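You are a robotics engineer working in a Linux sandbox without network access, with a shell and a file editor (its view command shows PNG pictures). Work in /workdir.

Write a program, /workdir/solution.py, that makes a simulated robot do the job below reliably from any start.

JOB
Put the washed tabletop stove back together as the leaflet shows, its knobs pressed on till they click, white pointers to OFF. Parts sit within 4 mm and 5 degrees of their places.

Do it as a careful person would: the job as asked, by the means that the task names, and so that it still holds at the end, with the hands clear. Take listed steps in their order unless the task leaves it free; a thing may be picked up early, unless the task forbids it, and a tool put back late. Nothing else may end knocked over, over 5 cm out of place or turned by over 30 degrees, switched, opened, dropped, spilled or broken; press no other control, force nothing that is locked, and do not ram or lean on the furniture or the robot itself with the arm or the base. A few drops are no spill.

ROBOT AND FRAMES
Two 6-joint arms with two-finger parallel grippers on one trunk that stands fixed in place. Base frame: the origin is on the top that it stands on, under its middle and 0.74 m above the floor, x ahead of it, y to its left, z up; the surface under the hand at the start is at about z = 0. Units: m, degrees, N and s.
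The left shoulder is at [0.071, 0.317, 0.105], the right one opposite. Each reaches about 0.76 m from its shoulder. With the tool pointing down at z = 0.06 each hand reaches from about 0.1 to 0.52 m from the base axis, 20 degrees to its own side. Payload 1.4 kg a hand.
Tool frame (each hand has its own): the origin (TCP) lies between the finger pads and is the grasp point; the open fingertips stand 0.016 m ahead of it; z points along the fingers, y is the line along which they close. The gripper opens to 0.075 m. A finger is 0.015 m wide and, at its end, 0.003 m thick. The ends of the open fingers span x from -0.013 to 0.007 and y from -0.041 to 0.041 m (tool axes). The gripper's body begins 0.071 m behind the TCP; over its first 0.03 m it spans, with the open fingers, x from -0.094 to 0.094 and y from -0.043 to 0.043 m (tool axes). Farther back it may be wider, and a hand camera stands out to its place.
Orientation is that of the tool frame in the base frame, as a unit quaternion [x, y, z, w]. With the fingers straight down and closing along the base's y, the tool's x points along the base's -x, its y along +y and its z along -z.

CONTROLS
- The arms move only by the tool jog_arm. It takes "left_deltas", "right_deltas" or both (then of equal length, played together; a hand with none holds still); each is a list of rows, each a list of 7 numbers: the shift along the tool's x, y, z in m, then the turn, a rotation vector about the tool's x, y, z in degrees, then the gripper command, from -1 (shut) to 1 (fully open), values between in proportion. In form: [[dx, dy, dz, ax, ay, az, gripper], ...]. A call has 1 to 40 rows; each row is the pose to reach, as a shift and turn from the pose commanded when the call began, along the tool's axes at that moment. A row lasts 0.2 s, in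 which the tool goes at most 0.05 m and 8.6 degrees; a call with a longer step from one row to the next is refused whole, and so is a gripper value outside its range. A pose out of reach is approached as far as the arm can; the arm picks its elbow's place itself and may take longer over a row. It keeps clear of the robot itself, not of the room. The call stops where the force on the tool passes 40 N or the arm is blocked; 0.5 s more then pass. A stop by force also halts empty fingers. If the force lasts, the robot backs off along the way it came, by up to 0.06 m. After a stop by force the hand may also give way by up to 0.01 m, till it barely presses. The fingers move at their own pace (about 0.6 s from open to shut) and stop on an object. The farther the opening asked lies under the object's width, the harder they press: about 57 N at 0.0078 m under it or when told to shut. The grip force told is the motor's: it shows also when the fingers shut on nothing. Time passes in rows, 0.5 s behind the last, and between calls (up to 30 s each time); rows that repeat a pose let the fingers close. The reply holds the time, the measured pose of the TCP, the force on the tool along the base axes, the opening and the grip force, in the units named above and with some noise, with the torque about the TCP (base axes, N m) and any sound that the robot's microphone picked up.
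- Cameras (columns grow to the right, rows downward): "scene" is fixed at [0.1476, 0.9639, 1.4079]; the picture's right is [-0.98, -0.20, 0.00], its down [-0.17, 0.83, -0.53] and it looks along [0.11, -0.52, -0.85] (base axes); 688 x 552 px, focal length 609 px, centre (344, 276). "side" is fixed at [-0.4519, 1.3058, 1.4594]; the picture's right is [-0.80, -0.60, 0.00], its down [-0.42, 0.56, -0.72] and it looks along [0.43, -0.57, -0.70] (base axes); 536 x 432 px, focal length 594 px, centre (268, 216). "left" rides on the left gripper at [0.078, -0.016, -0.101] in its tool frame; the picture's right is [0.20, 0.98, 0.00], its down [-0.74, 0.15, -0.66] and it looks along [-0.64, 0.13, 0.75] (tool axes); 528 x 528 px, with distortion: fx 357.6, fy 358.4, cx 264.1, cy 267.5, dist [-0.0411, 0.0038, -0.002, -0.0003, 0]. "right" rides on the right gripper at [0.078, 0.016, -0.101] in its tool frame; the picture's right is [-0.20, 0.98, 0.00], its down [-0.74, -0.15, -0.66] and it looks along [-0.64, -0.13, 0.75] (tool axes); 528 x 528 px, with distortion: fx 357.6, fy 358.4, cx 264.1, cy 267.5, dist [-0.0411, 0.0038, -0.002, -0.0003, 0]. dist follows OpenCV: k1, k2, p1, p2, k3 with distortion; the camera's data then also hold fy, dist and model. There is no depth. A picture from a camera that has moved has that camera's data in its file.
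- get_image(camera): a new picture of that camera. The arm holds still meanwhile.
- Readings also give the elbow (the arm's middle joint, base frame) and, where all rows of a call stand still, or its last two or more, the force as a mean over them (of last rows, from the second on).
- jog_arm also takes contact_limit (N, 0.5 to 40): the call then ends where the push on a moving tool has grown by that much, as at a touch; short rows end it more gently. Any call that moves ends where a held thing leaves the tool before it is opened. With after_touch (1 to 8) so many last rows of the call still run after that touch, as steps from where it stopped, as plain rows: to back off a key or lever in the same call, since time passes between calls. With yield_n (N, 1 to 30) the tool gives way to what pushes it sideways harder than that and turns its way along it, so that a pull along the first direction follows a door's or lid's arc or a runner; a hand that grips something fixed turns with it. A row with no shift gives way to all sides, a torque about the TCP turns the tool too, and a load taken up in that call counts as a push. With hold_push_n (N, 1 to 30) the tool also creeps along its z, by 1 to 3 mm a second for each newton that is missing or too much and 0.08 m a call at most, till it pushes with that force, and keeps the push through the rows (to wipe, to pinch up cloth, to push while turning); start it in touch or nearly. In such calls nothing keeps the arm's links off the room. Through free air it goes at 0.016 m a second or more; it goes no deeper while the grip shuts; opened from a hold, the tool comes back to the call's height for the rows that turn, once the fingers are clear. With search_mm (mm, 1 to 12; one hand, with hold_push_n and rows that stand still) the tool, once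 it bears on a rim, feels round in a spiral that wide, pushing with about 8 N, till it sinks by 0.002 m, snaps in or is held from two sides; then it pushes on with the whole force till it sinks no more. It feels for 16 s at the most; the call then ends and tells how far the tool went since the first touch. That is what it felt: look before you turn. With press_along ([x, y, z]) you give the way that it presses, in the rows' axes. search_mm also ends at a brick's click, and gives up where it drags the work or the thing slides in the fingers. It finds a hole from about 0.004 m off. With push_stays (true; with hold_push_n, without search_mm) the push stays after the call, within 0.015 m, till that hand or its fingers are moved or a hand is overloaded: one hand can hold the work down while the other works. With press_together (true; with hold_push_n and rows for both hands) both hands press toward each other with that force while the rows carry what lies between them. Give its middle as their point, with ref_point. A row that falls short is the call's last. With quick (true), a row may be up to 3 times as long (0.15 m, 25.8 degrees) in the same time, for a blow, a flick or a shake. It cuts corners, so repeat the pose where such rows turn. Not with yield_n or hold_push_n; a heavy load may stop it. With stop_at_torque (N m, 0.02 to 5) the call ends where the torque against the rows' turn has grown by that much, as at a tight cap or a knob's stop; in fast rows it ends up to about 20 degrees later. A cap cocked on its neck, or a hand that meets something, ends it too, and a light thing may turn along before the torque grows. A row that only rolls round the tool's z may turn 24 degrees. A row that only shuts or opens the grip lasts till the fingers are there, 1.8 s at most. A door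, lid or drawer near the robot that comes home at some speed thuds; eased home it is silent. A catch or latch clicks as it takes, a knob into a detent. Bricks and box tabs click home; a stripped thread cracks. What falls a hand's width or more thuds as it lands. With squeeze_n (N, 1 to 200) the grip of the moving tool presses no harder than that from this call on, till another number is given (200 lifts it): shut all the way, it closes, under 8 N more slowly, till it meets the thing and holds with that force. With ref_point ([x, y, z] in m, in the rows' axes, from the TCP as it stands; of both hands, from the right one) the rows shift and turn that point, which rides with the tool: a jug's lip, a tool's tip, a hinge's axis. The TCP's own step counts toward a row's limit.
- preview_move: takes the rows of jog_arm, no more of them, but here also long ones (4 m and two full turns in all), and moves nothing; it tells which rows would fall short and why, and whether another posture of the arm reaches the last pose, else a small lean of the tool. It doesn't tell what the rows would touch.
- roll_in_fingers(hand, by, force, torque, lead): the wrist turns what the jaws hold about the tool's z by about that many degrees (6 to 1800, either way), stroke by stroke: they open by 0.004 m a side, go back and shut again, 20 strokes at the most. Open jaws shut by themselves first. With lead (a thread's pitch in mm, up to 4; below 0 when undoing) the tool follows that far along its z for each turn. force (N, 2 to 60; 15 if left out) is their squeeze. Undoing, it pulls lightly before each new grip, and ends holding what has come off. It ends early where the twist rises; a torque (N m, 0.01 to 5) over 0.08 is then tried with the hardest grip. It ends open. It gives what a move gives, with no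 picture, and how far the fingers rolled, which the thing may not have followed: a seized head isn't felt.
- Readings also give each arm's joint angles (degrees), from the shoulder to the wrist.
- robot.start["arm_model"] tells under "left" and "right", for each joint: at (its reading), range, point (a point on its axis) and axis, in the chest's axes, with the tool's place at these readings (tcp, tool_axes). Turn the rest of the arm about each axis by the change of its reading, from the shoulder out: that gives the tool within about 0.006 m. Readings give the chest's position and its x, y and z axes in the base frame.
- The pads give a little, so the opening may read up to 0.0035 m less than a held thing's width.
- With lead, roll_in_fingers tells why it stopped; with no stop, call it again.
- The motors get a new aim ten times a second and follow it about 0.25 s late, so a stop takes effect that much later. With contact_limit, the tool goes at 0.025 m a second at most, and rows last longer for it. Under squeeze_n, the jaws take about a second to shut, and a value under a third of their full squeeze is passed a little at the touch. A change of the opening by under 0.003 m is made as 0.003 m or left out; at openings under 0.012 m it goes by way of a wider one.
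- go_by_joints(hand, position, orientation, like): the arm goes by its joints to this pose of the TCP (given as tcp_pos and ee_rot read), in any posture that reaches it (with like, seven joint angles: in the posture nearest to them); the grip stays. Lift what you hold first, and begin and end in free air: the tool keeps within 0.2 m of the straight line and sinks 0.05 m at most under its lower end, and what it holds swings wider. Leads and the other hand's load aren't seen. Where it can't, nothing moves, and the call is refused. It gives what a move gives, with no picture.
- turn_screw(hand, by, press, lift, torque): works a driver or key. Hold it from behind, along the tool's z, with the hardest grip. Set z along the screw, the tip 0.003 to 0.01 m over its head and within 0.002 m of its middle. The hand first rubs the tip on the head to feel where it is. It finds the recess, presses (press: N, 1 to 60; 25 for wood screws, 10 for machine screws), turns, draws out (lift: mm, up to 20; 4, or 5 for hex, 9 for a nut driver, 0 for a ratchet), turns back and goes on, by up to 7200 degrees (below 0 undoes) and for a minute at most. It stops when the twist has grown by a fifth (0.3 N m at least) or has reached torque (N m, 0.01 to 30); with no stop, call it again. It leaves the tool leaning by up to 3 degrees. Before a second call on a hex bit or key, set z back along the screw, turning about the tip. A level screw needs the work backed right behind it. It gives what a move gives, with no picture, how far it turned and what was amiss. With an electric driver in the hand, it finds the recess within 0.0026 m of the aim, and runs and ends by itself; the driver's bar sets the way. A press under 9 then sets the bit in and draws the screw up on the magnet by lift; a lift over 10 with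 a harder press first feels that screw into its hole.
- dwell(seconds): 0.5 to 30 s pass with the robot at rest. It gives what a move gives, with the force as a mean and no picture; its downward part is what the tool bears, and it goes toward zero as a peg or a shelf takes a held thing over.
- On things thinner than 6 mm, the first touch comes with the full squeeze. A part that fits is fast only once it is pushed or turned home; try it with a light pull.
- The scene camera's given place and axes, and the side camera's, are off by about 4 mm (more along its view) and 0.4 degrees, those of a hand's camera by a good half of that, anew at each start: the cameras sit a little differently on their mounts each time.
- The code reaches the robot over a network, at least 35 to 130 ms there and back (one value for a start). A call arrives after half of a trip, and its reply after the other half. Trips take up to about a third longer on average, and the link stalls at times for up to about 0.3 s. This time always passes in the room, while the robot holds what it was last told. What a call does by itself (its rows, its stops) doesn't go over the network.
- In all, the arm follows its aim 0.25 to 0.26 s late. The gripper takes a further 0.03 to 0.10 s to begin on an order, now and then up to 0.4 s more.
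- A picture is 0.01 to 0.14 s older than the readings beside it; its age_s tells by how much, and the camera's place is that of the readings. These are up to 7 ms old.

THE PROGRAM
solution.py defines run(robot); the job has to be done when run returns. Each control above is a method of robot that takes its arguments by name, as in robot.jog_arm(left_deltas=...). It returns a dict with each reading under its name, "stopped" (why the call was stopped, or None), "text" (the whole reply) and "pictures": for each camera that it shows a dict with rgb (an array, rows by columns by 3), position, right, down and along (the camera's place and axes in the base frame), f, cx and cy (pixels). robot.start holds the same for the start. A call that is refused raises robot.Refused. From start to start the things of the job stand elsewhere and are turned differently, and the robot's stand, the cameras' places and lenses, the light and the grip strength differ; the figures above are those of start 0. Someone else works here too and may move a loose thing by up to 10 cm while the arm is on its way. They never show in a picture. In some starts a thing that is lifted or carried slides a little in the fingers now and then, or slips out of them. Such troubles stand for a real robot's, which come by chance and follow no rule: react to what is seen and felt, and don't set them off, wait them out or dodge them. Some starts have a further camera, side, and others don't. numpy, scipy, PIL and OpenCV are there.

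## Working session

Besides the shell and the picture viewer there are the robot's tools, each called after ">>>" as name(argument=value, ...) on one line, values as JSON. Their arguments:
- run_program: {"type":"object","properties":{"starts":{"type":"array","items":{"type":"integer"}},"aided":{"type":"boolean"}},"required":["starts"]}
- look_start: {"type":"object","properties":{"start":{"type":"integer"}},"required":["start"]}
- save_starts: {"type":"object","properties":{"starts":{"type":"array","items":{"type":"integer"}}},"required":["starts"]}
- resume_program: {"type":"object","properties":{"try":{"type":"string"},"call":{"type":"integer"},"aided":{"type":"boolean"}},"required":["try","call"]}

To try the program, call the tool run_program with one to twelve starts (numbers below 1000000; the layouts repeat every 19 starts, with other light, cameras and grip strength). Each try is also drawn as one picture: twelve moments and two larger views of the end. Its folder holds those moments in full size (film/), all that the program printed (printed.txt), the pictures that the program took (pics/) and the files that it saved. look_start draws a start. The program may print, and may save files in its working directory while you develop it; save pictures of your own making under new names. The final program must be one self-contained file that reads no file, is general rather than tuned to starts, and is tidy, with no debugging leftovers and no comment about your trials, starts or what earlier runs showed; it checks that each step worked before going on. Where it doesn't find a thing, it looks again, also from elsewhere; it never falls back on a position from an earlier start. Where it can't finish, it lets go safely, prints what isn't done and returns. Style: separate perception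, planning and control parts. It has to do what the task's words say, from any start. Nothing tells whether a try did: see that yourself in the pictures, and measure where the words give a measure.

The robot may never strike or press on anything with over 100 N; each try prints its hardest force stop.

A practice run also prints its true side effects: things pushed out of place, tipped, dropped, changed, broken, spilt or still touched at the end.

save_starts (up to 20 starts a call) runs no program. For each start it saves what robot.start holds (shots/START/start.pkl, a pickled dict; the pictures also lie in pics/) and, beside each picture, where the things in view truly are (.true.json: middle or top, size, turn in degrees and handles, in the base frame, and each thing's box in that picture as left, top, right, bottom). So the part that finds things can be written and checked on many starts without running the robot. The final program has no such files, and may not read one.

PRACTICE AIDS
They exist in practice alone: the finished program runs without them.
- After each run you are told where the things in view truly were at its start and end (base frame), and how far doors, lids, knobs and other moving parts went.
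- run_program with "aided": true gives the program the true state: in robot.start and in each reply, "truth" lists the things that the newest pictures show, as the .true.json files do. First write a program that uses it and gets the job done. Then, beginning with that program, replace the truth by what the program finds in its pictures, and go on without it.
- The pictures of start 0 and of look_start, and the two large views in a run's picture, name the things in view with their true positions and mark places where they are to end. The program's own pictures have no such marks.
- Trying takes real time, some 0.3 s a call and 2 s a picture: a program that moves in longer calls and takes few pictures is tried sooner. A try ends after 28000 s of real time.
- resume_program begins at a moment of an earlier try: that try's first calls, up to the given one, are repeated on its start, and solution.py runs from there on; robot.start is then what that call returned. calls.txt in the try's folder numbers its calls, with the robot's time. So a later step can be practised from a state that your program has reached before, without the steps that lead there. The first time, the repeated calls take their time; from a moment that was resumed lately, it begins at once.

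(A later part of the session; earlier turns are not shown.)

```bash
cd /workdir; cat src/d_parts.py
```

```text
# ----------------------------------------------------------------------
# The loose parts
# ----------------------------------------------------------------------
# How a family looks from above: its hues, and the radii in mm that it fills and leaves free.
LOOKS = {"bowl": (("cool", "light"), [(25, 48)], [(0, 16), (59, 67)]),
         "ring": (("brass",), [(0, 22)], [(36, 44)]),
         "cover": (("cool", "dark"), [(0, 17)], [(35, 43)]),
         "support": (("cool", "dark"), [(54, 61)], [(41, 48), (68, 75)]),
         "knob": (("red",), [(0, 14)], [(26, 34)]),
         "guard": (("cool", "dark"), [], [])}
# Shiny side walls mirror the wood, so of these parts only the top keeps its hue.
TOPS = {kind: Shape([(0, kind.radius / MM, top - 0.5, top)])
        for kind, top in [(BOWL, 14)] + [(cover, 13.1) for cover in COVERS]}
TOPS[GUARD] = Shape(boxes=[(0, -4, 4, -200, 200, 67, 75)])
GAPS = {KNOB: Shape(boxes=[POINTER]), BOWL: Shape([(0, 21.3, 2.5, 3)])}
MOST_OBLIQUE = {"bowl": 76, "ring": 85, "cover": 62, "support": 72, "knob": 80}
FAMILIES = ("bowl", "ring", "cover", "support", "knob")
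STRIPE = np.array([[x, 0, 25.2] for x in (3, 5.5, 8, 10.5, 13)]) * MM
PRONGS = np.vstack([[[r, 0, z] for r, z in ((38, 40), (44, 40), (50, 40), (56, 40), (60, 40), (60, 30), (60, 22))]
                    @ rot_z(yaw * DEG).T for yaw in (45, 135, 225, 315)]) * MM


def hues(view):
    """Maps of how brass, red, cool (unlike wood), dark and light each pixel is."""
    if view.hues is None:
        logs = np.log(cv2.GaussianBlur(view.rgb, (0, 0), 0.8) + 6)
        u, v = logs[..., 0] - logs[..., 1], logs[..., 1] - logs[..., 2]
        view.hues = {"brass": np.clip((v - 0.6 * u - 0.17) / 0.16, 0, 1),
                     "red": np.clip((u - 0.7 * v - 0.27) / 0.3, 0, 1),
                     "cool": np.clip(0.5 - u - v, 0, 0.8) * 2, "dark": -logs.mean(2) * 0.7}
        view.hues["light"] = -view.hues["dark"]
        red = view.hues["red"]
        holes = cv2.morphologyEx(red, cv2.MORPH_CLOSE, np.ones((13, 13))) - red
        view.hues["stripe"] = cv2.GaussianBlur(holes * np.exp(logs[..., 1]) / 100, (0, 0), 2.5)
    return view.hues


def hue_at(view, hue, points):
    return view.lens.lookup(hues(view)[hue], view.project(points))


def seeds(view, family, level, covers):
    """Places on a level where the picture has a patch of the family's hue and size."""
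    cell = 0.003
    names, filled, free = LOOKS[family]
    x, y = np.meshgrid(*(np.arange(-0.48, 0.48, cell) + middle for middle in view.eye[:2]), indexing="ij")
    points = np.stack([x, y, 0 * x + level + 0.009], -1)
    valid = view.shows(points, 1) & (-unit(points - view.eye)[..., 2] > np.cos(68 * DEG))
    pixels, valid = view.project(points), valid.astype(np.float32)
    radius = np.hypot(*np.mgrid[-25:26, -25:26]) * cell / MM
    kernels = [sum((a <= radius) & (radius <= b) for a, b in zones).astype(np.float32) for zones in (filled, free)]
    shares = [cv2.filter2D(valid, -1, kernel / kernel.sum()) for kernel in kernels]
    score = 0
    for name in names:
        patch = view.sample(hues(view)[name], pixels) * valid
        inside, outside = (cv2.filter2D(patch, -1, kernel / kernel.sum()) / np.maximum(share, 0.1)
                           for kernel, share in zip(kernels, shares))
        score = np.maximum(score, (inside - outside) * (shares[0] > 0.55) * (shares[1] > 0.35))
    peaks = (score > 0.25) & (score == cv2.dilate(score, np.ones((11, 11))))
    places = points[peaks][np.argsort(-score[peaks])]
    return places[view.unhidden(places, covers)][:10] - 0.009 * UP


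def edge_step(view, kind, frame):
    return max(0.002, min(kind.radius / 16, 0.0035), norm(frame[:3, 3] - view.eye) / 110)


def match_outline(view, kind, frame, width, covers):
    """Measurement rows for the places near a part's outline where its hue ends."""
    step = edge_step(view, kind, frame)
    points, outwards = visible_edges(view, TOPS.get(kind, kind.shape), frame, 1.3 * step, covers, True)
    if kind in GAPS:
        inner, away = visible_edges(view, GAPS[kind], frame, 0.6 * step, covers, True)
        points, outwards = np.vstack([points, inner]), np.vstack([outwards, -away])
    if not len(points):
        return np.zeros((0, 8))
    drop = 0
    for name in LOOKS[kind.family][0]:
        values, steps = profiles(view, points, outwards, np.ceil(2 * width) + 3, hues(view)[name])
        drop = drop + np.maximum(values[:, :-4] - values[:, 4:], 0)
    offsets, heights = best_peak(drop + 1e-4, steps[2:-2], width)
    return np.c_[points, view.slopes(points, outwards), offsets, np.clip((heights - 0.04) / 0.12, 0, 1)]


def match_part(view, kind, frame, width, covers):
    return match_edges(view, *visible_edges(view, kind.shape, frame, edge_step(view, kind, frame), covers), width)


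def fit(match, view, kind, frame, spread, widths, covers=(), start=None):
    """A part's pose that fits the picture, within a spread of the given pose."""
    return adjust(lambda trial, width: match(view, kind, trial, width, covers),
                  frame, frame @ shift(z=kind.height / 2), spread, widths, start)[0]


def confirmed(found, slack):
    """The share of the measured edges that lie where they should."""
    return (found[:, 7] * np.exp(-0.5 * (found[:, 6] / slack) ** 2)).sum() / (len(found) + 3)


def agreement(match, view, kind, frame, covers=(), slack=0.9):
    return confirmed(match(view, kind, frame, slack, covers), slack)


def share_in_view(view, kind, frame, covers=()):
    points = apply(frame, outline(kind))
    return (view.shows(points) & view.unhidden(points, covers)).mean()


def has_hue(view, kind, frame):
    points = apply(frame, kind.face)
    points = points[view.shows(points, 1)]
    if not len(points):
        return False
    brass, red, cool = (hue_at(view, name, points).mean() for name in ("brass", "red", "cool"))
    if kind.family in ("ring", "knob"):
        return (brass if kind.family == "ring" else red) > 0.6
    around = hue_at(view, "cool", apply(frame, kind.face * [1.8, 1.8, 1])).mean()
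    return brass < 0.3 and red < 0.3 and cool > max(0.45, around - 0.25 if kind.family == "cover" else 0)


def best_turn(view, kind, frame):
    """The pose turned about its axis to where a support's prongs or a knob's stripe are seen."""
    if not kind.turns:
        return frame
    trials = frame @ pose(rot_z(np.linspace(0, 2 * np.pi / kind.turns, 36, False)))
    if kind is KNOB:
        return trials[hue_at(view, "stripe", apply(trials, STRIPE)).sum(1).argmax()]
    points = apply(trials, PRONGS)
    likeness = hue_at(view, "dark", points) - hues(view)["dark"].min() + hue_at(view, "cool", points)
    seen = view.shows(points, 0)
    return trials[np.where(seen, likeness, np.median(likeness)).sum(1).argmax()]


def upright(frame, level):
    return pose(rot_z(yaw_of(frame)), (frame[0, 3], frame[1, 3], level))


def slide_to(view, kind, frame, level):
    """The pose moved along the line of sight until its underside is on a level."""
    ray = apply(frame, UP * kind.height / 2) - view.eye
    return shift(*(ray * (level - frame[2, 3]) / ray[2])) @ frame


def rated(view, kind, frame, covers):
    """A part at a pose, with how well edges, outline and hue bear it out."""
    edges = agreement(match_part, view, kind, frame, covers)
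    border = agreement(match_outline, view, kind, frame, covers, 1.5)
    return Thing(kind, frame, np.sqrt(edges * border) * has_hue(view, kind, frame), norm(frame[:3, 3] - view.eye))


def fit_lying(view, kind, frame, covers):
    """A part that lies flat near the given pose."""
    spread = [0.01, 0.01, 0.005, DEG / 2, DEG / 2, 0.3]
    trial = fit(match_outline, view, kind, best_turn(view, kind, frame), spread, (7, 4), covers)
    trial = best_turn(view, kind, shift(z=frame[2, 3] - trial[2, 3]) @ trial)
    rough = fit(match_outline, view, kind, trial, spread, (4, 2), covers)
    if agreement(match_outline, view, kind, rough, covers, 2.5) < 0.35:
        return Thing(kind, rough)
    starts = [rough] + [slide_to(view, kind, rough, frame[2, 3] + dz) for dz in (0.003, -0.007)
                        if kind in (KNOB, BOWL) and abs(rough[2, 3] - frame[2, 3] - dz) > 0.003]
    fits = [fit(match_part, view, kind, start, spread, (2, 1.2, 1, 1), covers) for start in starts]
    return max((rated(view, kind, trial, covers) for trial in fits), key=lambda thing: thing.score)


def fit_leaning(view, kind, frame, covers):
    """A part that lies tilted over an edge, near the given pose."""
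    lean = min(0.45, 0.01 / kind.radius)
    spread = [0.008, 0.008, 0.004, lean / 2, lean / 2, 0.3]
    middle = shift(z=kind.height / 2)
    trials = []
    for heading in np.arange(0, 360, 60 if kind is KNOB else 120) * DEG:
        trial = frame @ middle @ pose(rot_z(heading) @ rot_y(lean) @ rot_z(-heading)) @ inv(middle)
        for widths in ((5, 3), (3, 2)):
            trial = fit(match_outline, view, kind, best_turn(view, kind, trial), spread, widths, covers)
        trials.append(rated(view, kind, fit(match_part, view, kind, trial, spread, (2.5, 1.5, 1), covers), covers))
    return max(trials, key=lambda thing: thing.score)


def identify(view, family, place, covers):
    """The part of a family that best explains the picture at a place, or None."""
    kinds = [kind for kind in KINDS if kind.family == family]
    flat = [fit_lying(view, kind, shift(*place), covers) for kind in kinds]
    best = max(flat, key=lambda thing: thing.score - 3 * abs(thing.frame[2, 3] - place[2]))
    if 0.15 < best.score < 0.78 and family != "cover":
        for thing in sorted(flat, key=lambda thing: -thing.score)[:2]:
            tilted = fit_leaning(view, thing.kind, upright(slide_to(view, thing.kind, thing.frame, place[2]), place[2]), covers)
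            if tilted.score > best.score + 0.04 and 5 * DEG < tilt_of(tilted.frame) < min(0.75, 0.016 / thing.kind.radius):
                best = tilted
    facing = unit(view.eye - best.middle) @ best.frame[:3, 2] > np.cos(MOST_OBLIQUE[family] * DEG)
    plausible = facing and abs(best.frame[2, 3] - place[2]) < 0.006 + 0.05 * norm(view.eye - place)
    return best if plausible and best.score > 0.6 and share_in_view(view, best.kind, best.frame, covers) > 0.65 else None


def track(view, kind, frame, spread, covers, doubt):
    """A part near an expected pose, up to doubt pixels away; its score is the share of edges found."""
    widths = [width for width in (12, 8, 5, 3) if width <= doubt] + [2, 1.2, 1, 1]
    level = np.minimum(spread, [np.inf] * 3 + [0.01] * 2 + [np.inf])
    starts = [(frame, widths), (fit(match_part, view, kind, frame, level, widths[-6:-2], covers), widths[-3:]),
              (fit(match_outline, view, kind, frame, spread, widths[:-2], covers), widths[-4:])]
    fits = [fit(match_part, view, kind, frame, spread, tail, covers, start) for start, tail in starts]
    seen = [Thing(kind, trial, agreement(match_part, view, kind, trial, covers, 1.1),
                  norm(trial[:3, 3] - view.eye)) for trial in fits]
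    return max(seen, key=lambda thing: thing.score - 0.5 * tilt_of(inv(frame) @ thing.frame))


def track_held(view, kind, tool, hold):
    """A part in the fingers, where it may have slid along the pads or turned between them."""
    frame = tool @ hold
    if kind is GUARD:
        return track(view, kind, frame, [0.001] * 3 + [0.01] * 3, [], 8)
    return track(view, kind, frame, [0.002] * 3 + [0.04] * 3, [], 8)


def rests_at(seen, target):
    """Whether a part that has been seen lies at a pose, as far as a picture can tell."""
    off = inv(target) @ seen.frame
    if seen.kind is GUARD:
        ends = np.array([[0, -0.19, 0], [0, 0.19, 0]])
        return seen.score > 0.45 and (abs(apply(off, ends) - ends) < [0.004, 0.005, 0.006]).all()
    turned = abs(yaw_of(off)) > 4.5 * DEG and seen.kind.turns
    return (seen.score > 0.5 and norm(off[:2, 3]) < 0.0045 and abs(off[2, 3]) < HOME
            and tilt_of(off) < 4.5 * DEG and not turned)


def sight_seat(view, kind, seat, covers):
    """A seat's pose as a view shows what the part goes onto there; None if that isn't there."""
    shape, place = kind.guide
    middle = (seat @ place)[:3, 3]
    covers = [body for body in covers if body[0] is not shape or norm(body[1][:3, 3] - middle) > 0.02]

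    def measure(frame, width):
        return match_edges(view, *visible_edges(view, shape, frame @ place, 0.0015, covers), width)

    seen, _ = adjust(measure, seat, seat, [0.002, 0.002, 0.0008] + [0.002] * 3, (5, 3, 2, 1.2, 1, 1))
    return seen if confirmed(measure(seen, 1.1), 1.1) > 0.35 else None


def track_guard(views, frame, spread, covers, slide=0.0):
    """The guard near an expected pose, or up to slide along its length, from several views at once."""
    def measure(trial, width):
        return np.vstack([match_part(view, GUARD, trial, width, covers) for view in views])

    def fitted(expected, *searches):
        fits = [adjust(measure, expected, expected @ shift(z=GUARD.height), spread, widths)[0] for widths in searches]
        return max(fits, key=lambda trial: confirmed(measure(trial, 1.1), 1.1))

    def support(trial):
        found = measure(trial, 1.5)
        return (confirmed(found, 1.5) - 0.35) * (len(found) + 3)

    seen = fitted(frame, (12, 8, 5, 3, 2, 1.2, 1), (5, 3, 2, 1.2, 1))
    if slide:
        seen = max((seen @ shift(y=y) for y in np.arange(-slide, slide, 0.002)), key=support)
        seen = fitted(seen, (2, 1.2, 1, 1))
    return Thing(GUARD, seen, confirmed(measure(seen, 1.1), 1.1))


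def overlap(a, b):
    if GUARD in (a.kind, b.kind):
        return a.kind is b.kind
    return norm(a.middle - b.middle) < 0.8 * (a.kind.radius + b.kind.radius)


def find_parts(view, families, level, covers):
    """All parts of the families that a view shows at about a level."""
    fits = [identify(view, family, place, covers) for family in families
            for place in seeds(view, family, level, covers)]
    found = []
    for thing in sorted(filter(None, fits), key=lambda thing: -thing.score - 3 * thing.kind.radius):
        if not any(overlap(thing, other) for other in found):
            found.append(thing)
    return found


def find_guard(views, level):
    """Rough pose of the guard standing on a level: a long grey bar at the height of its trim."""
    cell = 0.002
    x, y = np.meshgrid(np.arange(0, 0.75, cell), np.arange(-0.9, 0.9, cell), indexing="ij")
    points = np.stack([x, y, 0 * x + level + GUARD.height - 0.002], -1)
    total, count = 0, 0
    for view in views:
        shown = (view.shows(points) & (norm(points - view.eye) < 0.5)).astype(np.float32)
        patch = view.sample(hues(view)["cool"] + 0.5 * hues(view)["dark"], view.project(points))
        ridge = np.clip(cv2.morphologyEx(patch, cv2.MORPH_TOPHAT, np.ones((9, 9))), 0, 0.4)
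        total, count = total + ridge * shown, count + shown
    evidence = total / (count + 0.3)
    u, v = np.mgrid[-110:111, -110:111] * cell
    best = 0.05, None
    for yaw in np.arange(0, 180, 1.5) * DEG:
        across, along = abs(u * np.cos(yaw) + v * np.sin(yaw)), abs(v * np.cos(yaw) - u * np.sin(yaw))
        bar = (across < 0.004) & (along < 0.2)
        beside = (across < 0.014) & (along < 0.215) & ((across > 0.007) | (along > 0.203))
        score = cv2.filter2D(evidence, -1, (bar / bar.sum() - beside / beside.sum()).astype(np.float32))
        index = np.unravel_index(score.argmax(), score.shape)
        if score[index] > best[0]:
            best = score[index], pose(rot_z(yaw), (x[index], y[index], level))
    return best[1]
```

```bash
cd /workdir; cat src/e_motion.py src/f_grasps.py
```

```text
# ======================================================================
# Planning
# ======================================================================
@functools.lru_cache(None)
def hand_spheres(side, opening):
    """Centres in the tool frame and radii that cover fingers, housing and camera."""
    fingers = np.vstack([finger_points(opening, sign, 5) for sign in (1, -1)])
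    housing = [[x, y, -0.088] for x in np.linspace(-0.08, -0.008, 4) for y in (-0.03, 0, 0.03)]
    camera = [[x, y - 0.016 * side, z] for y in (-0.014, 0.014)
              for x, z in ((0.087, -0.09), (0.104, -0.111), (0.067, -0.108), (0.04, -0.115))]
    radii = np.r_[np.clip(-0.12 * fingers[:, 2], 0, None), [0.02] * len(housing), [0.005] * len(camera)]
    return np.vstack([fingers, housing, camera]), radii


def link_spheres(side, q):
    """Centres and radii that cover the arm from the elbow to the back of the hand."""
    tool, points, axes = chain(side, q)
    elbow, pitch, swivel = (points[..., k, :] for k in (2, 3, 4))
    links = [(elbow, pitch, 6), (swivel - 0.07 * axes[..., 4, :], swivel, 2),
             (swivel, tool[..., :3, 3] + tool[..., :3, :3] @ [-0.044, 0, -0.11], 2)]
    centres = [a + (b - a) * k / n for a, b, n in links for k in range(n + 1)]
    return np.stack(centres, -2), np.full(len(centres), 0.042)


def arm_points(side, q):
    """Points spread over a whole arm."""
    tool, joints, _ = chain(side, q)
    return np.vstack([np.linspace(joints[0], joints[2], 4), link_spheres(side, q)[0],
                      apply(tool, hand_spheres(side, FULL_OPENING)[0][::12])])


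def segment_distance(points, a, b):
    along, offset = (b - a)[:, None], points - a[:, None]
    share = np.clip((offset * along).sum(-1) / (along * along).sum(-1), 0, 1)
    return norm(offset - share[..., None] * along)


class Space:
    """The room that one arm has: floor, fixed and loose bodies, the other arm and its own links."""

    def __init__(self, model, bodies, other_arm, floor, tried=()):
        self.model, self.bodies, self.other_arm, self.floor = model, bodies, other_arm, floor
        self.tried = tried      # tool poses that have led to setbacks

    def gaps(self, points, radii, far=0.04):
        """Distance of each sphere from the nearest body, up to far."""
        gaps = np.full(points.shape[:-1], far) + radii
        low, high = points.min((0, 1)) - 0.09, points.max((0, 1)) + 0.09
        for shape, frame in self.bodies:
            if norm(frame[:3, 3] - np.clip(frame[:3, 3], low, high)) < shape.reach:
                near = ((points - frame[:3, 3]) ** 2).sum(-1) < (shape.reach + far + radii) ** 2
                gaps[near] = np.minimum(gaps[near], shape.distance(apply(inv(frame), points[near])))
        return gaps - radii

    def distances(self, q, opening, load=None):
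        """For each posture, how near arm, hand and load (points in the tool frame) come to
        any body, and the height of their lowest point."""
        q = np.atleast_2d(q)
        points, radii = hand_spheres(self.model.side, round(opening, 3))
        if load is not None:
            points, radii = np.vstack([points, load]), np.r_[radii, np.zeros(len(load))]
        points = apply(self.model.tool(q), points)
        joints = chain(self.model.side, q)[1]
        own = (segment_distance(points, joints[:, 1], joints[:, 2]) - radii).min(1) - 0.04
        if load is not None:
            own = np.minimum(own, segment_distance(points[:, -len(load):], joints[:, 2], joints[:, 3]).min(1) - 0.04)
        links, link_radii = link_spheres(self.model.side, q)
        coarse = np.concatenate([points[:, ::12], links], 1)
        apart = norm(coarse[:, :, None] - self.other_arm).min((1, 2)) - 0.1
        points, radii = np.concatenate([points, links], 1), np.r_[radii, link_radii]
        return np.minimum.reduce([self.gaps(points, radii).min(1), apart, own]), (points[..., 2] - radii).min(1)

    def clearance(self, q, opening, load=None):
        gap, lowest = self.distances(q, opening, load)
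        return np.minimum(gap, lowest - self.floor)

    def route(self, start, goal, opening, load=None):
        """Postures from start to goal that keep clear of everything, and how much they fall short of it."""
        ramp = 0.25 * np.linspace(0, 1, 33)
        ends = self.distances([start, goal], opening, load)
        wanted = [np.minimum(most, np.minimum(first + ramp, last + ramp[::-1]))
                  for most, (first, last) in zip((0.025, self.floor + 0.025), ends)]
        best = np.inf, None
        for path in detours(self.model.side, start, goal):
            if joint_room(path).min() < min(0, joint_room(path[[0, -1]]).min()) - DEG:
                continue
            gap, lowest = self.distances(path, opening, load)
            short = max((wanted[0] - gap).max(), 0.3 * (wanted[1] - lowest).max()) + 10 * max(-gap[1:-1].min(), 0)
            if short < best[0] - 0.001:
                best = short, path
            if short < 0.003:
                break
        return best[1], best[0]


def detours(side, start, goal):
    """Paths between two postures: straight in the joints, then arched, then bent at random."""
    even = np.linspace(0, 1, 33)[:, None]
    share = even - 0.7 * np.sin(2 * np.pi * even) / (2 * np.pi)
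    plateau = np.sin(np.pi / 2 * np.clip(np.minimum(share, 1 - share) / 0.3, 0, 1))

    def bent(arch, dwell, bulge=0.0):
        across = np.clip((share - dwell) / (1 - 2 * dwell), 0, 1)
        path = start + (goal - start) * across + bulge * np.sin(np.pi * across)
        rise = arch * DEG * plateau[:, 0]
        path[:, 1] -= rise
        path[:, 3] += np.clip(JOINT_HIGH[3] - 2 * DEG - path[:, 3], -90, rise)
        return path

    for arch, dwell in ((0, 0), (6, 0), (6, 0.2), (12, 0), (12, 0.2), (20, 0), (20, 0.25), (32, 0.25), (45, 0.3)):
        yield bent(arch, dwell)
    dice = np.random.default_rng(0)
    for _ in range(150):
        turret, fold, swivel, roll = dice.normal(0, [15, 20, 10, 25]) * DEG
        yield bent(dice.uniform(4, 30), dice.uniform(0.1, 0.3), np.array([turret, -fold, fold, 0, swivel, roll]))


def parking(space):
    """A folded posture, turned as far away from the other arm as there is room for."""
    q = np.array([[heading * space.model.side, -8, 94, 78, 0, 0] for heading in range(75, 0, -10)]) * DEG
    return q[np.argmax(np.minimum(space.clearance(q, FULL_OPENING), 0.04))]


def viewpoints(model, target, distances):
    """Postures from which the hand's camera has the target in the free part of its picture."""
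    heading = np.arctan2(*(target - arm_base(model.side))[1::-1])
    yaw, lean, distance = (grid.ravel() for grid in np.meshgrid(
        heading + np.arange(-90, 91, 18) * DEG, np.arange(-30, 51, 8) * DEG, distances))
    rot = tool_rotation(yaw, lean)
    ray = rot @ model.mount[:3, :3] @ unit(np.array([0, -0.42, 1]))
    q = model.joints(pose(rot, target - ray * distance[:, None] - rot @ model.mount[:3, 3]))
    return q[joint_room(q) > 3 * DEG]


def overviews(model):
    """Postures that hold the camera high over the arm's whole working area."""
    heading, reach, height, lean, turn = (grid.ravel() for grid in np.meshgrid(
        np.arange(-100, 101, 12.5) * DEG, [0.16, 0.24, 0.32, 0.4, 0.48], [0.13, 0.19, 0.25],
        np.arange(-20, 41, 10) * DEG, np.array([-70, 0, 70]) * DEG))
    place = np.c_[reach * np.cos(heading), reach * np.sin(heading), height] + arm_base(model.side) * [1, 1, 0]
    q = model.joints(pose(tool_rotation(heading + turn, lean), place))
    return q[joint_room(q) > 3 * DEG]


def coverage(model, lens, q, points, margin, farthest):
    """For each posture, which points its picture would show well enough."""
    camera = model.tool(q) @ model.mount
    rays = points - camera[:, None, :3, 3]
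    steep = -unit(rays)[..., 2] > np.cos(60 * DEG)
    return lens.shows(apply(inv(camera), points), margin) & steep & (norm(rays) < farthest)


def first_clear(space, q, costs, opening, least=0.02):
    """The cheapest of the postures that keeps its distance from everything, or None."""
    order = np.argsort(costs)[:np.isfinite(costs).sum()]
    for k in range(0, len(order), 20):
        batch = order[k:k + 20]
        clear = space.clearance(q[batch], opening) > least
        if clear.any():
            return q[batch[clear.argmax()]]
    return None


REGRIP_COST, SLANT_COST = 1.5, 2.5
LEANS = np.array([-35, -24, -12, 0, 8, 16, 24, 30, 35, 40, 45, 52, 60, 68])
# How far, in degrees, the jaws may be askew to a part and still right it as they close.
SLANTS = {"bowl": 12, "ring": 9, "cover": 4, "support": 15, "guard": 0, "knob": 18}


def pinch(place, heading, lean, tip, band):
    """The tool's pose with its lowest point at the height tip, and its pads round place within a band of heights."""
    rot = tool_rotation(heading * DEG, lean * DEG)
    pad = np.array([[x, 0, z] for z in np.linspace(0.016, -0.02, 37) for x in np.arange(
        FINGER_FRONT, np.interp(-z, -FINGER[:, 0], FINGER[:, 1]), -MM)]) @ rot.T
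    lift = tip * MM - pad[:, 2].min()
    touching = pad[(band[0] * MM <= pad[:, 2] + lift) & (pad[:, 2] + lift <= band[1] * MM)]
    return pose(rot, np.r_[np.array(place) * MM - touching[:, :2].mean(0), lift])


@functools.lru_cache(None)
def grips(kind):
    """The ways to hold a part: tool poses in its frame, widths between the pads, and costs."""
    across, prong = 2 * kind.radius / MM, 51 * np.sqrt(0.5)
    holds = {  # place, heading, height of the fingertips, band of heights that is gripped, width, cost
        "bowl": [((0, y), 0, 5.5, (5.5, 14), 2, 0) for y in (-51, 51)],
        "ring": [((0, 0), 0, tip, (tip, 17), across, cost) for tip, cost in ((4.5, 0), (8, 0.7))],
        "cover": [((0, 0), 0, 4.5, (6, 13.1), across, 0)],
        "support": [((prong, prong), heading, 28, (34, 44.5), 5.2, 0) for heading in (45, 225)],
        "guard": [((0, y), 90, 58, (67, 75), 8, abs(y) / 30) for y in (-60, -30, 0, 30)],
        "knob": [((0, 0), heading, 12, (12, 25), 10.8, 0) for heading in (0, 180)]
                + [((0, 0), heading, 3, (3, 8.9), across, 2) for heading in range(0, 360, 20)],
    }[kind.family]
    rows = [(pinch(place, heading, lean, tip, band), width * MM, cost)
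            for place, heading, tip, band, width, cost in holds for lean in LEANS]
    return tuple(np.array(column) for column in zip(*rows))


def alike(kind, frame):
    """All poses in which a part is as good as in the given one."""
    return frame @ pose(rot_z(np.linspace(0, 2 * np.pi, kind.turns or 36, False)))


def open_for(width):
    return min(width + 0.022, FULL_OPENING)


def hover_height(kind):
    return max(kind.lead, 0.014) + 0.026


def tool_costs(space, tools, opening, hover, floor):
    """How awkward each tool pose is to come down to from a height; inf if it can't be done."""
    q = space.model.joints(shift(z=hover) @ tools), space.model.joints(tools)
    room = np.minimum(joint_room(q[0]), joint_room(q[1]))
    usable = room > 3 * DEG
    costs = np.full(len(tools), np.inf)
    if usable.any():
        high, low = q[0][usable], q[1][usable]
        gap, lowest = space.distances(np.vstack([low, (low + high) / 2, high]), opening)
        gap, lowest = gap.reshape(3, -1).min(0), lowest[:len(low)]
        lean = np.arccos(np.clip(-tools[usable, 2, 2], -1, 1))
        cost = ((lean / (28 * DEG)) ** 2 + np.clip(1.5 - room[usable] / (7 * DEG), 0, None) ** 2
                + np.clip(1.5 - low[:, 2] / (30 * DEG), 0, None) * 2 + np.clip(2 - gap / 0.006, 0, None) ** 2
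                + (low[:, 4] / (45 * DEG)) ** 2 + (low[:, 5] / (150 * DEG)) ** 2)
        costs[usable] = np.where((gap > 0.002) & (lowest > floor + 0.001), cost, np.inf)
    for tried in space.tried:
        apart = norm((tools - tried)[:, :3, 3]) / 0.08 + norm((tools - tried)[:, :3, :3].reshape(-1, 9)) / 0.6
        costs += 2 * np.clip(1 - apart / 2, 0, None)
    return costs


def slanted(holds, widths, slant):
    """Grips with the hand tipped sideways about its fingertips, and raised to keep the lower one clear."""
    closing, tips = holds[:, :3, 1], apply(holds, [[0, 0, 0.014]])[:, 0]
    turn = pose(Rotation.from_rotvec(np.cross(closing, UP) * slant).as_matrix())
    rise = np.clip((widths / 2 + 0.011) * abs(np.sin(slant)) - 0.0025, 0, None)
    return pose(pos=tips + np.outer(rise, UP)) @ turn @ pose(pos=-tips) @ holds


def grip_costs(space, kind, frame, slant=0.0):
    """For each of a part's grips, the cost of using it at a pose, and the tool's pose for it."""
    holds, widths, _ = grips(kind)
    tools = alike(kind, frame)[:, None] @ slanted(holds, widths, slant)
    floor = max(apply(frame, outline(kind))[:, 2].min(), frame[2, 3] - 0.002)
    hover = hover_height(kind) + (0.02 if kind is GUARD else 0)
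    costs = np.empty(tools.shape[:2])
    for width in np.unique(widths):
        some = tools[:, widths == width]
        costs[:, widths == width] = tool_costs(space, some.reshape(-1, 4, 4), open_for(width),
                                               hover, floor).reshape(some.shape[:2])
    return costs.min(0) + SLANT_COST * (slant != 0), tools[costs.argmin(0), np.arange(len(holds))]


def tipping_cost(degrees):
    """The price of setting a part down on one edge, from where it rocks flat."""
    return np.where(abs(degrees) <= 30, (degrees / 15) ** 2, np.inf)


def tipped(kind, place, hold):
    """Poses in which a held part may be let go at a free place, level or on one edge, and their costs."""
    closing = hold[1, :3]
    angles = np.array([0, -10, 10, -20, 20, -30, 30])
    turns = pose(Rotation.from_rotvec(np.outer(angles * DEG, closing)).as_matrix())
    turns[:, 2, 3] = -apply(turns, outline(kind))[..., 2].min(1)
    poses = place @ pose(rot_z(np.arange(36) * 10 * DEG if not kind.turns else np.zeros(1)))[:, None] @ turns
    return poses.reshape(-1, 4, 4), np.tile(tipping_cost(angles), len(poses))


@dataclasses.dataclass
class Transfer:
    """One arm takes a part with a grip and sets it down: on a seat, or where it can be gripped anew."""
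    cost: float
    arm: str
    tool: np.ndarray
    hold: np.ndarray        # the part's pose in the tool frame once the pads have lined it up
    width: float
    target: np.ndarray
    final: bool


def plan_transfer(spaces, thing, seat, stops, arms=tuple(SIDE)):
    """The first leg of the easiest way to bring a part to a seat, with one stop if that helps."""
    kind = thing.kind
    holds, widths, own = grips(kind)
    picks = [(name, *grip_costs(spaces[name], kind, thing.frame)) for name in arms]
    if min((costs + own).min() for _, costs, _ in picks) > SLANT_COST + 1 and SLANTS[kind.family]:
        picks += [(name, *grip_costs(spaces[name], kind, thing.frame, way * SLANTS[kind.family] * DEG))
                  for name in arms for way in (-1, 1)]
    finals = {name: 1.5 * grip_costs(space, kind, seat)[0] for name, space in spaces.items()}

    def leg(places, target, extra, final):
        for name, costs, tools in picks:
            costs = costs + own + places[name]
            k = costs.argmin()
            yield Transfer(costs[k] + extra, name, tools[k], inv(holds[k]), widths[k], target, final)

    best = min(leg(finals, seat, 0, True), key=lambda plan: plan.cost)
    least = min((costs + own).min() for _, costs, _ in picks) + min(costs.min() for costs in finals.values())
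    for stop in stops if best.cost > least + REGRIP_COST else ():
        there = {name: grip_costs(space, kind, stop)[0] for name, space in spaces.items()}
        onward = REGRIP_COST + min((there[name] + own + finals[name]).min() for name in spaces)
        if not kind.stops_on_seats:
            there = {name: (costs.reshape(-1, 1, len(LEANS)) + tipping_cost(LEANS[:, None] - LEANS)).min(2).ravel()
                     for name, costs in there.items()}
        best = min(best, *leg({name: 0.6 * costs for name, costs in there.items()}, stop, onward, False),
                   key=lambda plan: plan.cost)
    return best if np.isfinite(best.cost) else None


def descent(start, gate, end):
    """Heights for the rows of a straight way down, and the number of the row at the gate."""
    gate = min(gate, start - 0.012)
    above = np.linspace(start, gate, 8)
    return np.r_[above, np.linspace(gate, end, int((gate - end) / 0.003) + 2)[1:]], len(above) - 1


def threading(seat, first):
    """Poses that work the guard into its clips: the end on the side first (1 or -1) goes ahead.

    Each end is swept across its slot while it bears on the clip. Returns the poses and the gate's number.
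    """
    marks = np.array([  # rows, and in mm: across, towards the first end, heights of the first and second end
        [0, 0, -4, 52, 56], [7, 0, -4, 30, 44], [3, 0, -4, 22, 36], [4, 2.5, -4, 20, 34], [5, -3, -4, 18, 32],
        [4, 0, -4, 15, 31], [5, 0, 2, 13, 29], [3, 0, 2, 11, 22], [4, 2, 2, 10, 20], [5, -2, 2, 9, 18],
        [3, 0, 2, 8, 15], [7, 0, 0, -3, -3]])
    rows = np.cumsum(marks[:, 0]).astype(int)
    x, y, low, high = (np.interp(np.arange(rows[-1] + 1), rows, column) * MM for column in marks.T[1:])
    first = first * np.sign(seat[1, 1])
    return seat @ pose(rot_x(first * (low - high) / 0.4), np.c_[x, first * y, (low + high) / 2]), rows[1]


def centred(hold, planned):
    """A part's pose in the tool frame once the pads have lined it up as planned along their closing axis."""
    turn = Rotation.align_vectors([[0, 1, 0]], [hold[:3, :3] @ planned[1, :3]])[0].as_matrix()
    tips = shift(z=0.012)
    hold = tips @ pose(turn) @ inv(tips) @ hold
    return shift(y=planned[1, 3] - hold[1, 3]) @ hold


def settled(seen, before):
    """A newly seen pose, level if it is nearly so, and not spun about the axis of a round part."""
    frame = seen.frame
    if tilt_of(frame) < 3 * DEG and seen.kind is not GUARD:
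        middle = shift(z=seen.kind.height / 2)
        frame = pose(rot_z(yaw_of(frame)), (frame @ middle)[:3, 3]) @ inv(middle)
    return frame if seen.kind.turns else frame @ pose(rot_z(yaw_of(inv(frame) @ before)))
```

```bash
cd /workdir; cat src/g_control.py src/h_task.py
```

```text
# ======================================================================
# Control
# ======================================================================
class Setback(Exception):
    """A step didn't work; the caller may look again and repeat it."""


def read_pose(reply, name):
    return pose(Rotation.from_quat(reply[name + "_ee_rot"]).as_matrix(), reply[name + "_tcp_pos"])


def posture_of(reply, name):
    side = SIDE[name]
    j = np.array(reply[name + "_joint angles"]) * DEG
    rough = np.array([-side * j[0], j[1], j[3], j[4], -side * (j[5] - np.pi / 2), -side * j[6]])
    fine = inverse(side, read_pose(reply, name))
    return fine if abs(fine - rough).max() < 0.4 * DEG else rough


class Arm:
    """One arm's readings and commands, in the joint angles that its motors read."""
    LAG = np.array([0.25, 0.55, 0.5, 0.55, 0.4, 0.35]) * DEG     # how far friction keeps a joint behind
    RUN_IN = 1.2 * DEG                                            # how far it must go to lag that steadily

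    def __init__(self, robot, name):
        self.robot, self.name, self.side = robot, name, SIDE[name]
        self.read(robot.start)
        self.aim = forward(self.side, self.q)
        self.aim_known = False
        self.opening = FULL_OPENING
        self.bias = np.zeros(6)

    def read(self, reply):
        self.reply = reply
        self.q = posture_of(reply, self.name)
        self.width = reply[self.name + "_gripper_width"]

    def play(self, poses, **options):
        """Send poses as rows of one call; returns why it was cut short, or None."""
        steps = to_vector(inv(self.aim) @ np.asarray(poses)) * ([1] * 3 + [1 / DEG] * 3)
        rows = np.c_[steps, np.full(len(steps), 2 * self.opening / FULL_OPENING - 1)]
        self.read(self.robot.jog_arm(**{self.name + "_deltas": rows.tolist()}, **options))
        self.aim = poses[-1]
        trouble = self.reply["stopped"] or ("out of reach" if "out of reach" in self.reply["text"] else None)
        if trouble or "hold_push_n" in options:
            self.aim, self.aim_known = forward(self.side, self.q), False
        return trouble

    def run(self, postures, **options):
        """Go through postures, a row each, with rows added where a step would be too long."""
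        poses = [self.aim]
        for target in forward(self.side, np.clip(postures, JOINT_LOW - DEG, JOINT_HIGH + DEG)):
            origin, step = poses[-1], to_vector(inv(poses[-1]) @ target)
            count = int(max(norm(step[:3]) / 0.046, norm(step[3:]) / (8 * DEG))) + 1
            poses += [origin @ from_vector(step * (k + 1) / count) for k in range(count)]
        for k in range(1, len(poses), 40):
            stopped = self.play(poses[k:k + 40], **options)
            if stopped:
                return stopped
        return None

    def travel(self, path, speed=1.0):
        """Follow a path of postures, starting and ending gently."""
        places = forward(self.side, path)
        steps = to_vector(inv(places[:-1]) @ places[1:])
        length = np.r_[0, np.cumsum(np.maximum.reduce([
            norm(steps[:, :3]) / 0.04, norm(steps[:, 3:]) / (7 * DEG),
            abs(np.diff(path, axis=0)).max(1) / (8 * DEG)]) + 1e-6)]
        count = int(length[-1] / speed) + 4
        pace = np.minimum(np.minimum(np.arange(1, count + 1), np.arange(count, 0, -1)), 4)
        marks = np.cumsum(pace) / pace.sum() * length[-1]
        rows = np.stack([np.interp(marks, length, column) for column in path.T], 1)
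        self.must(self.run(np.vstack([rows, rows[-1:]])))

    def rehearse(self, path, gate, tolerance):
        """Rows that follow a path exactly from its row number gate on, in spite of friction and sag.

        The arm runs up to the gate until it arrives within the tolerance, and ends at the first row.
        """
        way = np.where(path[-1] >= path[gate], 1, -1)
        fade = np.clip(1 - np.arange(len(path)) / (gate - 1), 0, 1)[:, None]
        lacking = np.maximum(self.RUN_IN - (path[gate - 1] - path[0]) * way, 0)
        rows = path + way * (self.LAG - lacking * fade)
        rows = np.vstack([rows[0] - 2 * way * self.LAG, rows])
        self.bias = np.zeros(6)
        for attempt in range(4):
            self.must(self.run(np.vstack([rows[:1], rows[:gate + 2], rows[gate + 1]]) + self.bias))
            miss = to_vector(inv(forward(self.side, path[gate])) @ forward(self.side, self.q))
            back = rows[gate::-2] + self.bias
            self.bias += (path[gate] - self.q) * (1 if attempt == 0 else 0.7)
            self.must(self.run(np.vstack([back, rows[0] + self.bias])))
            if norm(miss[:3]) + 0.03 * norm(miss[3:]) < tolerance:
                break
        return rows + self.bias

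    def follow(self, path):
        """Go along a short path, each joint led by its lag."""
        lead = np.sign(np.gradient(path, axis=0)) * self.LAG
        self.must(self.run((path + lead + self.bias)[np.r_[:len(path), -1]]))

    def press(self, down, force, reach):
        """Push along a direction in the tool frame, feeling round for a way in; returns whether it clicked."""
        self.play([self.aim] * 6, hold_push_n=force, search_mm=reach / MM, press_along=list(down))
        print("   press", self.reply["stopped"], self.reply.get("heard"))
        return self.has_clicked()

    def has_clicked(self):
        return any(sound in str(self.reply.get("heard")) for sound in ("snap", "click"))

    def must(self, trouble):
        if trouble:
            raise Setback("the %s arm was held up: %s" % (self.name, trouble))

    def grip(self, opening):
        self.opening = float(np.clip(opening, 0, FULL_OPENING))
        self.play([self.aim] * 4)

    def open_wide(self):
        if self.opening < FULL_OPENING:
            self.grip(FULL_OPENING)

    def holds(self, width, slack=0.004):
        """Whether the shut fingers have something of about this width between them."""
        return self.opening == 0 and self.width > 0.0008 and abs(self.width - width) < slack

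    def rezero(self):
        """In free air, make the commanded pose known again after a stop or a push."""
        here = forward(self.side, self.q)
        try:
            self.read(self.robot.go_by_joints(
                hand=self.name, position=here[:3, 3].tolist(),
                orientation=Rotation.from_matrix(here[:3, :3]).as_quat().tolist(),
                like=list(self.reply[self.name + "_joint angles"])))
        except self.robot.Refused:
            return
        self.aim, self.aim_known = here, True


# ======================================================================
# Task
# ======================================================================
class Workshop:
    """The robot together with what it knows of the table: moving about, and looking."""

    def __init__(self, robot):
        self.robot = robot
        self.arms = {name: Arm(robot, name) for name in SIDE}
        self.samples = robot.start["pictures"]
        mounts = {name: inv(read_pose(robot.start, name)) @ camera_pose(self.samples[name]) for name in SIDE}
        self.calibration = Calibration(mounts, guess_stove(self.fixed_view(self.samples["scene"])))
        self.things = []
        self.floor = 0.095
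        self.parked = set()
        self.unseen = {}
        self.tried = []

    @property
    def stove(self):
        return self.calibration.stove

    @staticmethod
    def fixed_view(picture):
        return View(picture, Lens(picture), camera_pose(picture))

    def model(self, arm):
        return self.calibration.arms[arm.name]

    def tool(self, arm):
        return self.model(arm).tool(arm.q)

    def other(self, arm):
        return self.arms["left" if arm.name == "right" else "right"]

    def lens(self, arm):
        return Lens(self.samples[arm.name], self.model(arm).mount, arm.width)

    def bodies(self, without=None):
        return fixtures(self.stove) + self.covers(without)

    def covers(self, without=None):
        return [(thing.kind.shape, thing.frame) for thing in self.things if thing is not without]

    def space(self, arm, without=None, alone=False):
        """The room that an arm has; if it is to be alone, with the other arm taken as parked."""
        other = self.other(arm)
        q = parking(self.space(other)) if alone and other.name not in self.parked else other.q
        return Space(self.model(arm), self.bodies(without), arm_points(other.side, q), self.floor, self.tried)

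    def nearest_arm(self, point):
        return min(self.arms.values(), key=lambda arm: norm(point - arm_base(arm.side)))

    def beneath(self, frame):
        """Where a part would lie if it fell straight down."""
        return upright(frame, PLATE_HEIGHT if self.on_stove(frame[:3, 3]) else 0.007)

    # ------------------------------------------------------------------ moving
    def park(self, arm):
        if arm.name not in self.parked:
            self.drive(arm, parking(self.space(arm)))
            self.parked.add(arm.name)

    def move(self, arm, goal, load=None, without=None):
        """Take an arm through free air to a posture, the other arm out of its way first."""
        self.park(self.other(arm))
        self.drive(arm, goal, load, without)

    def drive(self, arm, goal, load=None, without=None):
        self.parked.discard(arm.name)
        if not arm.aim_known:
            arm.rezero()
        path, _ = self.space(arm, without).route(arm.q, goal, arm.width, load)
        if path is None:
            raise Setback("no way was found for the %s arm" % arm.name)
        arm.travel(path, 1.0 if load is None else 0.6)

    def postures(self, arm, tools):
        path = self.model(arm).joints(tools)
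        if joint_room(path).min() < -DEG:
            raise Setback("a move is out of the %s arm's reach" % arm.name)
        return path

    def line(self, arm, tool, heights):
        """Postures with the tool at these heights above a pose."""
        return self.postures(arm, pose(pos=np.outer(heights, UP)) @ tool)

    # ------------------------------------------------------------------ looking
    def picture(self, arm, doubt=None, fewest=4):
        """A view from the hand's camera; with a doubt, it also sights the stove and calibrates."""
        picture = self.robot.get_image(camera=arm.name)["pictures"][arm.name]
        read_camera = camera_pose(picture)
        view = View(picture, self.lens(arm), self.model(arm).camera(arm.q, read_camera))
        if doubt:
            if arm.width > FULL_OPENING - 0.0005:
                self.calibration.add_fingertips(arm.name, view)
            seen, information, words = sight_stove(view, self.stove, doubt, self.covers())
            if words >= fewest:
                stove_in_camera = inv(view.frame) @ seen
                self.calibration.add(arm.name, arm.q, read_camera, stove_in_camera, information)
                view.frame = self.stove @ inv(stove_in_camera)
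        return view

    def calibrate(self, arm, count=8):
        """Look at the stove's lettering from postures as unlike each other as can be."""
        used = []
        for _ in range(2 * count):
            sightings = len(self.calibration.sightings[arm.name])
            if sightings >= count:
                break
            model, words = self.model(arm), apply(self.stove, [place for _, place in LETTERING])
            targets = apply(self.stove, [[STEM_X + 0.02, k * BURNER_PITCH / 2, 0] for k in range(-2, 3)])
            q = np.vstack([viewpoints(model, target, [0.2, 0.25, 0.3]) for target in targets])
            seen = coverage(model, self.lens(arm), q, words, 25, 0.4).sum(1)
            weights = [1, 1, 1, 1, 1, 0.4]
            novelty = np.min([norm((q - old) * weights) for old in used], 0) if used else 0.2 * seen
            posture = first_clear(self.space(arm, alone=True), q,
                                  np.where(seen >= 5, -novelty - 0.03 * seen, np.inf), arm.width)
            if posture is None:
                break
            used.append(posture)
            self.move(arm, posture)
            self.picture(arm, 0.02 if sightings < 2 else 0.008 if sightings < 5 else 0.005, 5 if sightings < 2 else 4)
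        return len(self.calibration.sightings[arm.name]) >= 3

    def table_points(self, arm):
        """Places beside the stove that the arm can reach."""
        x, y = (grid.ravel() for grid in np.meshgrid(np.arange(-0.27, 0.31, 0.03), np.arange(0.25, 0.68, 0.03)))
        points = np.c_[x + self.stove[0, 3], y * arm.side + self.stove[1, 3], 0 * x + BOARD_HEIGHT]
        reach = norm((points - arm_base(arm.side))[:, :2])
        return points[(reach > 0.07) & (reach < 0.69)]

    def sweep(self, arm, points, worth, most):
        """Views that between them show the points; each view lowers the worth of what it shows."""
        q = overviews(self.model(arm))
        shown = coverage(self.model(arm), self.lens(arm), q, points, 35, 0.45)
        for _ in range(most):
            gain = shown @ worth
            posture = first_clear(self.space(arm, alone=True), q, np.where(gain > 0, -gain, np.inf), arm.width)
            if posture is None:
                return
            chosen = norm(q - posture).argmin()
            worth[shown[chosen]] *= 0.15
            shown[chosen] = False
            self.move(arm, posture)
            yield self.picture(arm)

    def take_stock(self, view, families=FAMILIES, level=0.007):
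        """Bring the list of loose parts up to date with a view."""
        screens = [(CASING, self.stove)] + [(t.kind.shape, t.frame) for t in self.things
                                            if t.kind is GUARD or t.seat is not None]
        found = [thing for thing in find_parts(view, families, level, screens) if self.has_room(thing)]
        for old in list(self.things):
            loose = old.seat is None and old.kind.family in families and abs(old.frame[2, 3] - level) < 0.025
            if loose and not any(overlap(old, new) for new in found) and self.is_gone(view, old):
                self.things.remove(old)
        for new in found:
            if any(old.seat is not None and old.kind.family == new.kind.family and overlap(old, new)
                   for old in self.things):
                continue
            rivals = [old for old in self.things if old.seat is None and overlap(old, new)]
            if all(old.doubtful or merit(new) > merit(old) - 0.08 for old in rivals):
                self.things = [old for old in self.things if old not in rivals[1:]]
                if rivals:
                    vars(rivals[0]).update(vars(new))
                else:
                    self.things.append(new)

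    def has_room(self, thing):
        """Whether a part could really be there, clear of stove, leaflet, walls and robot."""
        return all(shape.distance(apply(inv(frame), [thing.middle]))[0] > 0.4 * min(thing.kind.radius, 0.02)
                   for shape, frame in fixtures(self.stove))

    def is_gone(self, view, thing):
        covers, ray = self.bodies(thing), thing.middle - view.eye
        if norm(ray) > 0.33 or -unit(ray)[2] < 0.6 or share_in_view(view, thing.kind, thing.frame, covers) < 0.85:
            return False
        again = track(view, thing.kind, thing.frame, [0.005] * 3 + [0.05] * 3, covers, 8)
        return again.score < 0.55 or not has_hue(view, thing.kind, again.frame)

    def lacking(self, kinds):
        return [kind for kind in kinds if sum(thing.kind is kind for thing in self.things) < len(kind.seats)]

    def survey(self, kinds, views_per_arm):
        """Look over the table on both sides until parts of all the kinds are known."""
        for arm in sorted(self.arms.values(), key=lambda arm: arm.name in self.parked):
            points, views = self.table_points(arm), []
            worth = self.unseen.setdefault(arm.name, np.ones(len(points)))
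            worth = self.unseen[arm.name] = np.resize(worth, len(points)) / worth.max()
            for view in self.sweep(arm, points, worth, views_per_arm):
                self.take_stock(view)
                views.append(view)
                if not self.lacking(kinds) or (worth > 0.1).mean() < 0.03:
                    break
            guard = find_guard(views, BOARD_HEIGHT) if self.lacking([GUARD]) else None
            if guard is not None:
                self.things.append(Thing(GUARD, guard))
            if not self.lacking(kinds):
                return

    def look_at(self, arm, target, avoid=(), alone=True):
        """A close, steep view of a point, from elsewhere than the eyes to avoid.

        If the arm isn't alone, the other one stays where it is.
        """
        model = self.model(arm)
        q = viewpoints(model, target, [0.18, 0.21, 0.24, 0.28, 0.33])
        eyes = (model.tool(q) @ model.mount)[:, :3, 3]
        costs = (4 * norm(target - eyes) + abs(np.arccos(unit(eyes - target)[:, 2]) - 0.45) + 0.2 * abs(q[:, 5])
                 + sum(np.clip(1 - norm(eyes - eye) / 0.1, 0, 1) for eye in avoid))
        posture = first_clear(self.space(arm, alone=alone), q, costs, FULL_OPENING, 0.015)
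        if posture is None:
            raise Setback("the %s arm can't get a look at a place" % arm.name)
        arm.open_wide()
        (self.move if alone else self.drive)(arm, posture)
        return self.picture(arm, 0.001 if target[2] > PLATE_HEIGHT and self.on_stove(target) else None)

    def locate(self, thing, arm):
        """Look closely where a part is believed to be; it is struck off the list if it isn't there."""
        if thing.kind is GUARD:
            views = [self.look_at(arm, apply(thing.frame, [0, y, GUARD.height])) for y in (-0.2, 0.2)]
            seen = track_guard(views, thing.frame, [0.004, 0.005, 0.002, 0.005, 0.03, 0.02], self.bodies(thing), 0.08)
            print("   guard", seen.frame[:3, 3] * 1e3, seen.score)
            thing.frame, thing.doubtful = seen.frame, seen.score < 0.45
        else:
            thing.doubtful = True
            view = self.look_at(arm, thing.middle)
            self.take_stock(view)
            if self.on_stove(thing.middle):
                self.take_stock(view, [thing.kind.family], PLATE_HEIGHT)
        if thing.doubtful and thing in self.things:
            self.things.remove(thing)

    def search(self, kind):
        """Look for a missing part, on the stove and round it."""
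        self.survey([kind], 6)

    def on_stove(self, point):
        return (abs(apply(inv(self.stove), point))[:2] < [PLATE_DEPTH / 2 + 0.005, PLATE_WIDTH / 2 + 0.005]).all()


def merit(thing):
    return thing.score - max(thing.range - 0.25, 0) + 3 * thing.kind.radius
```

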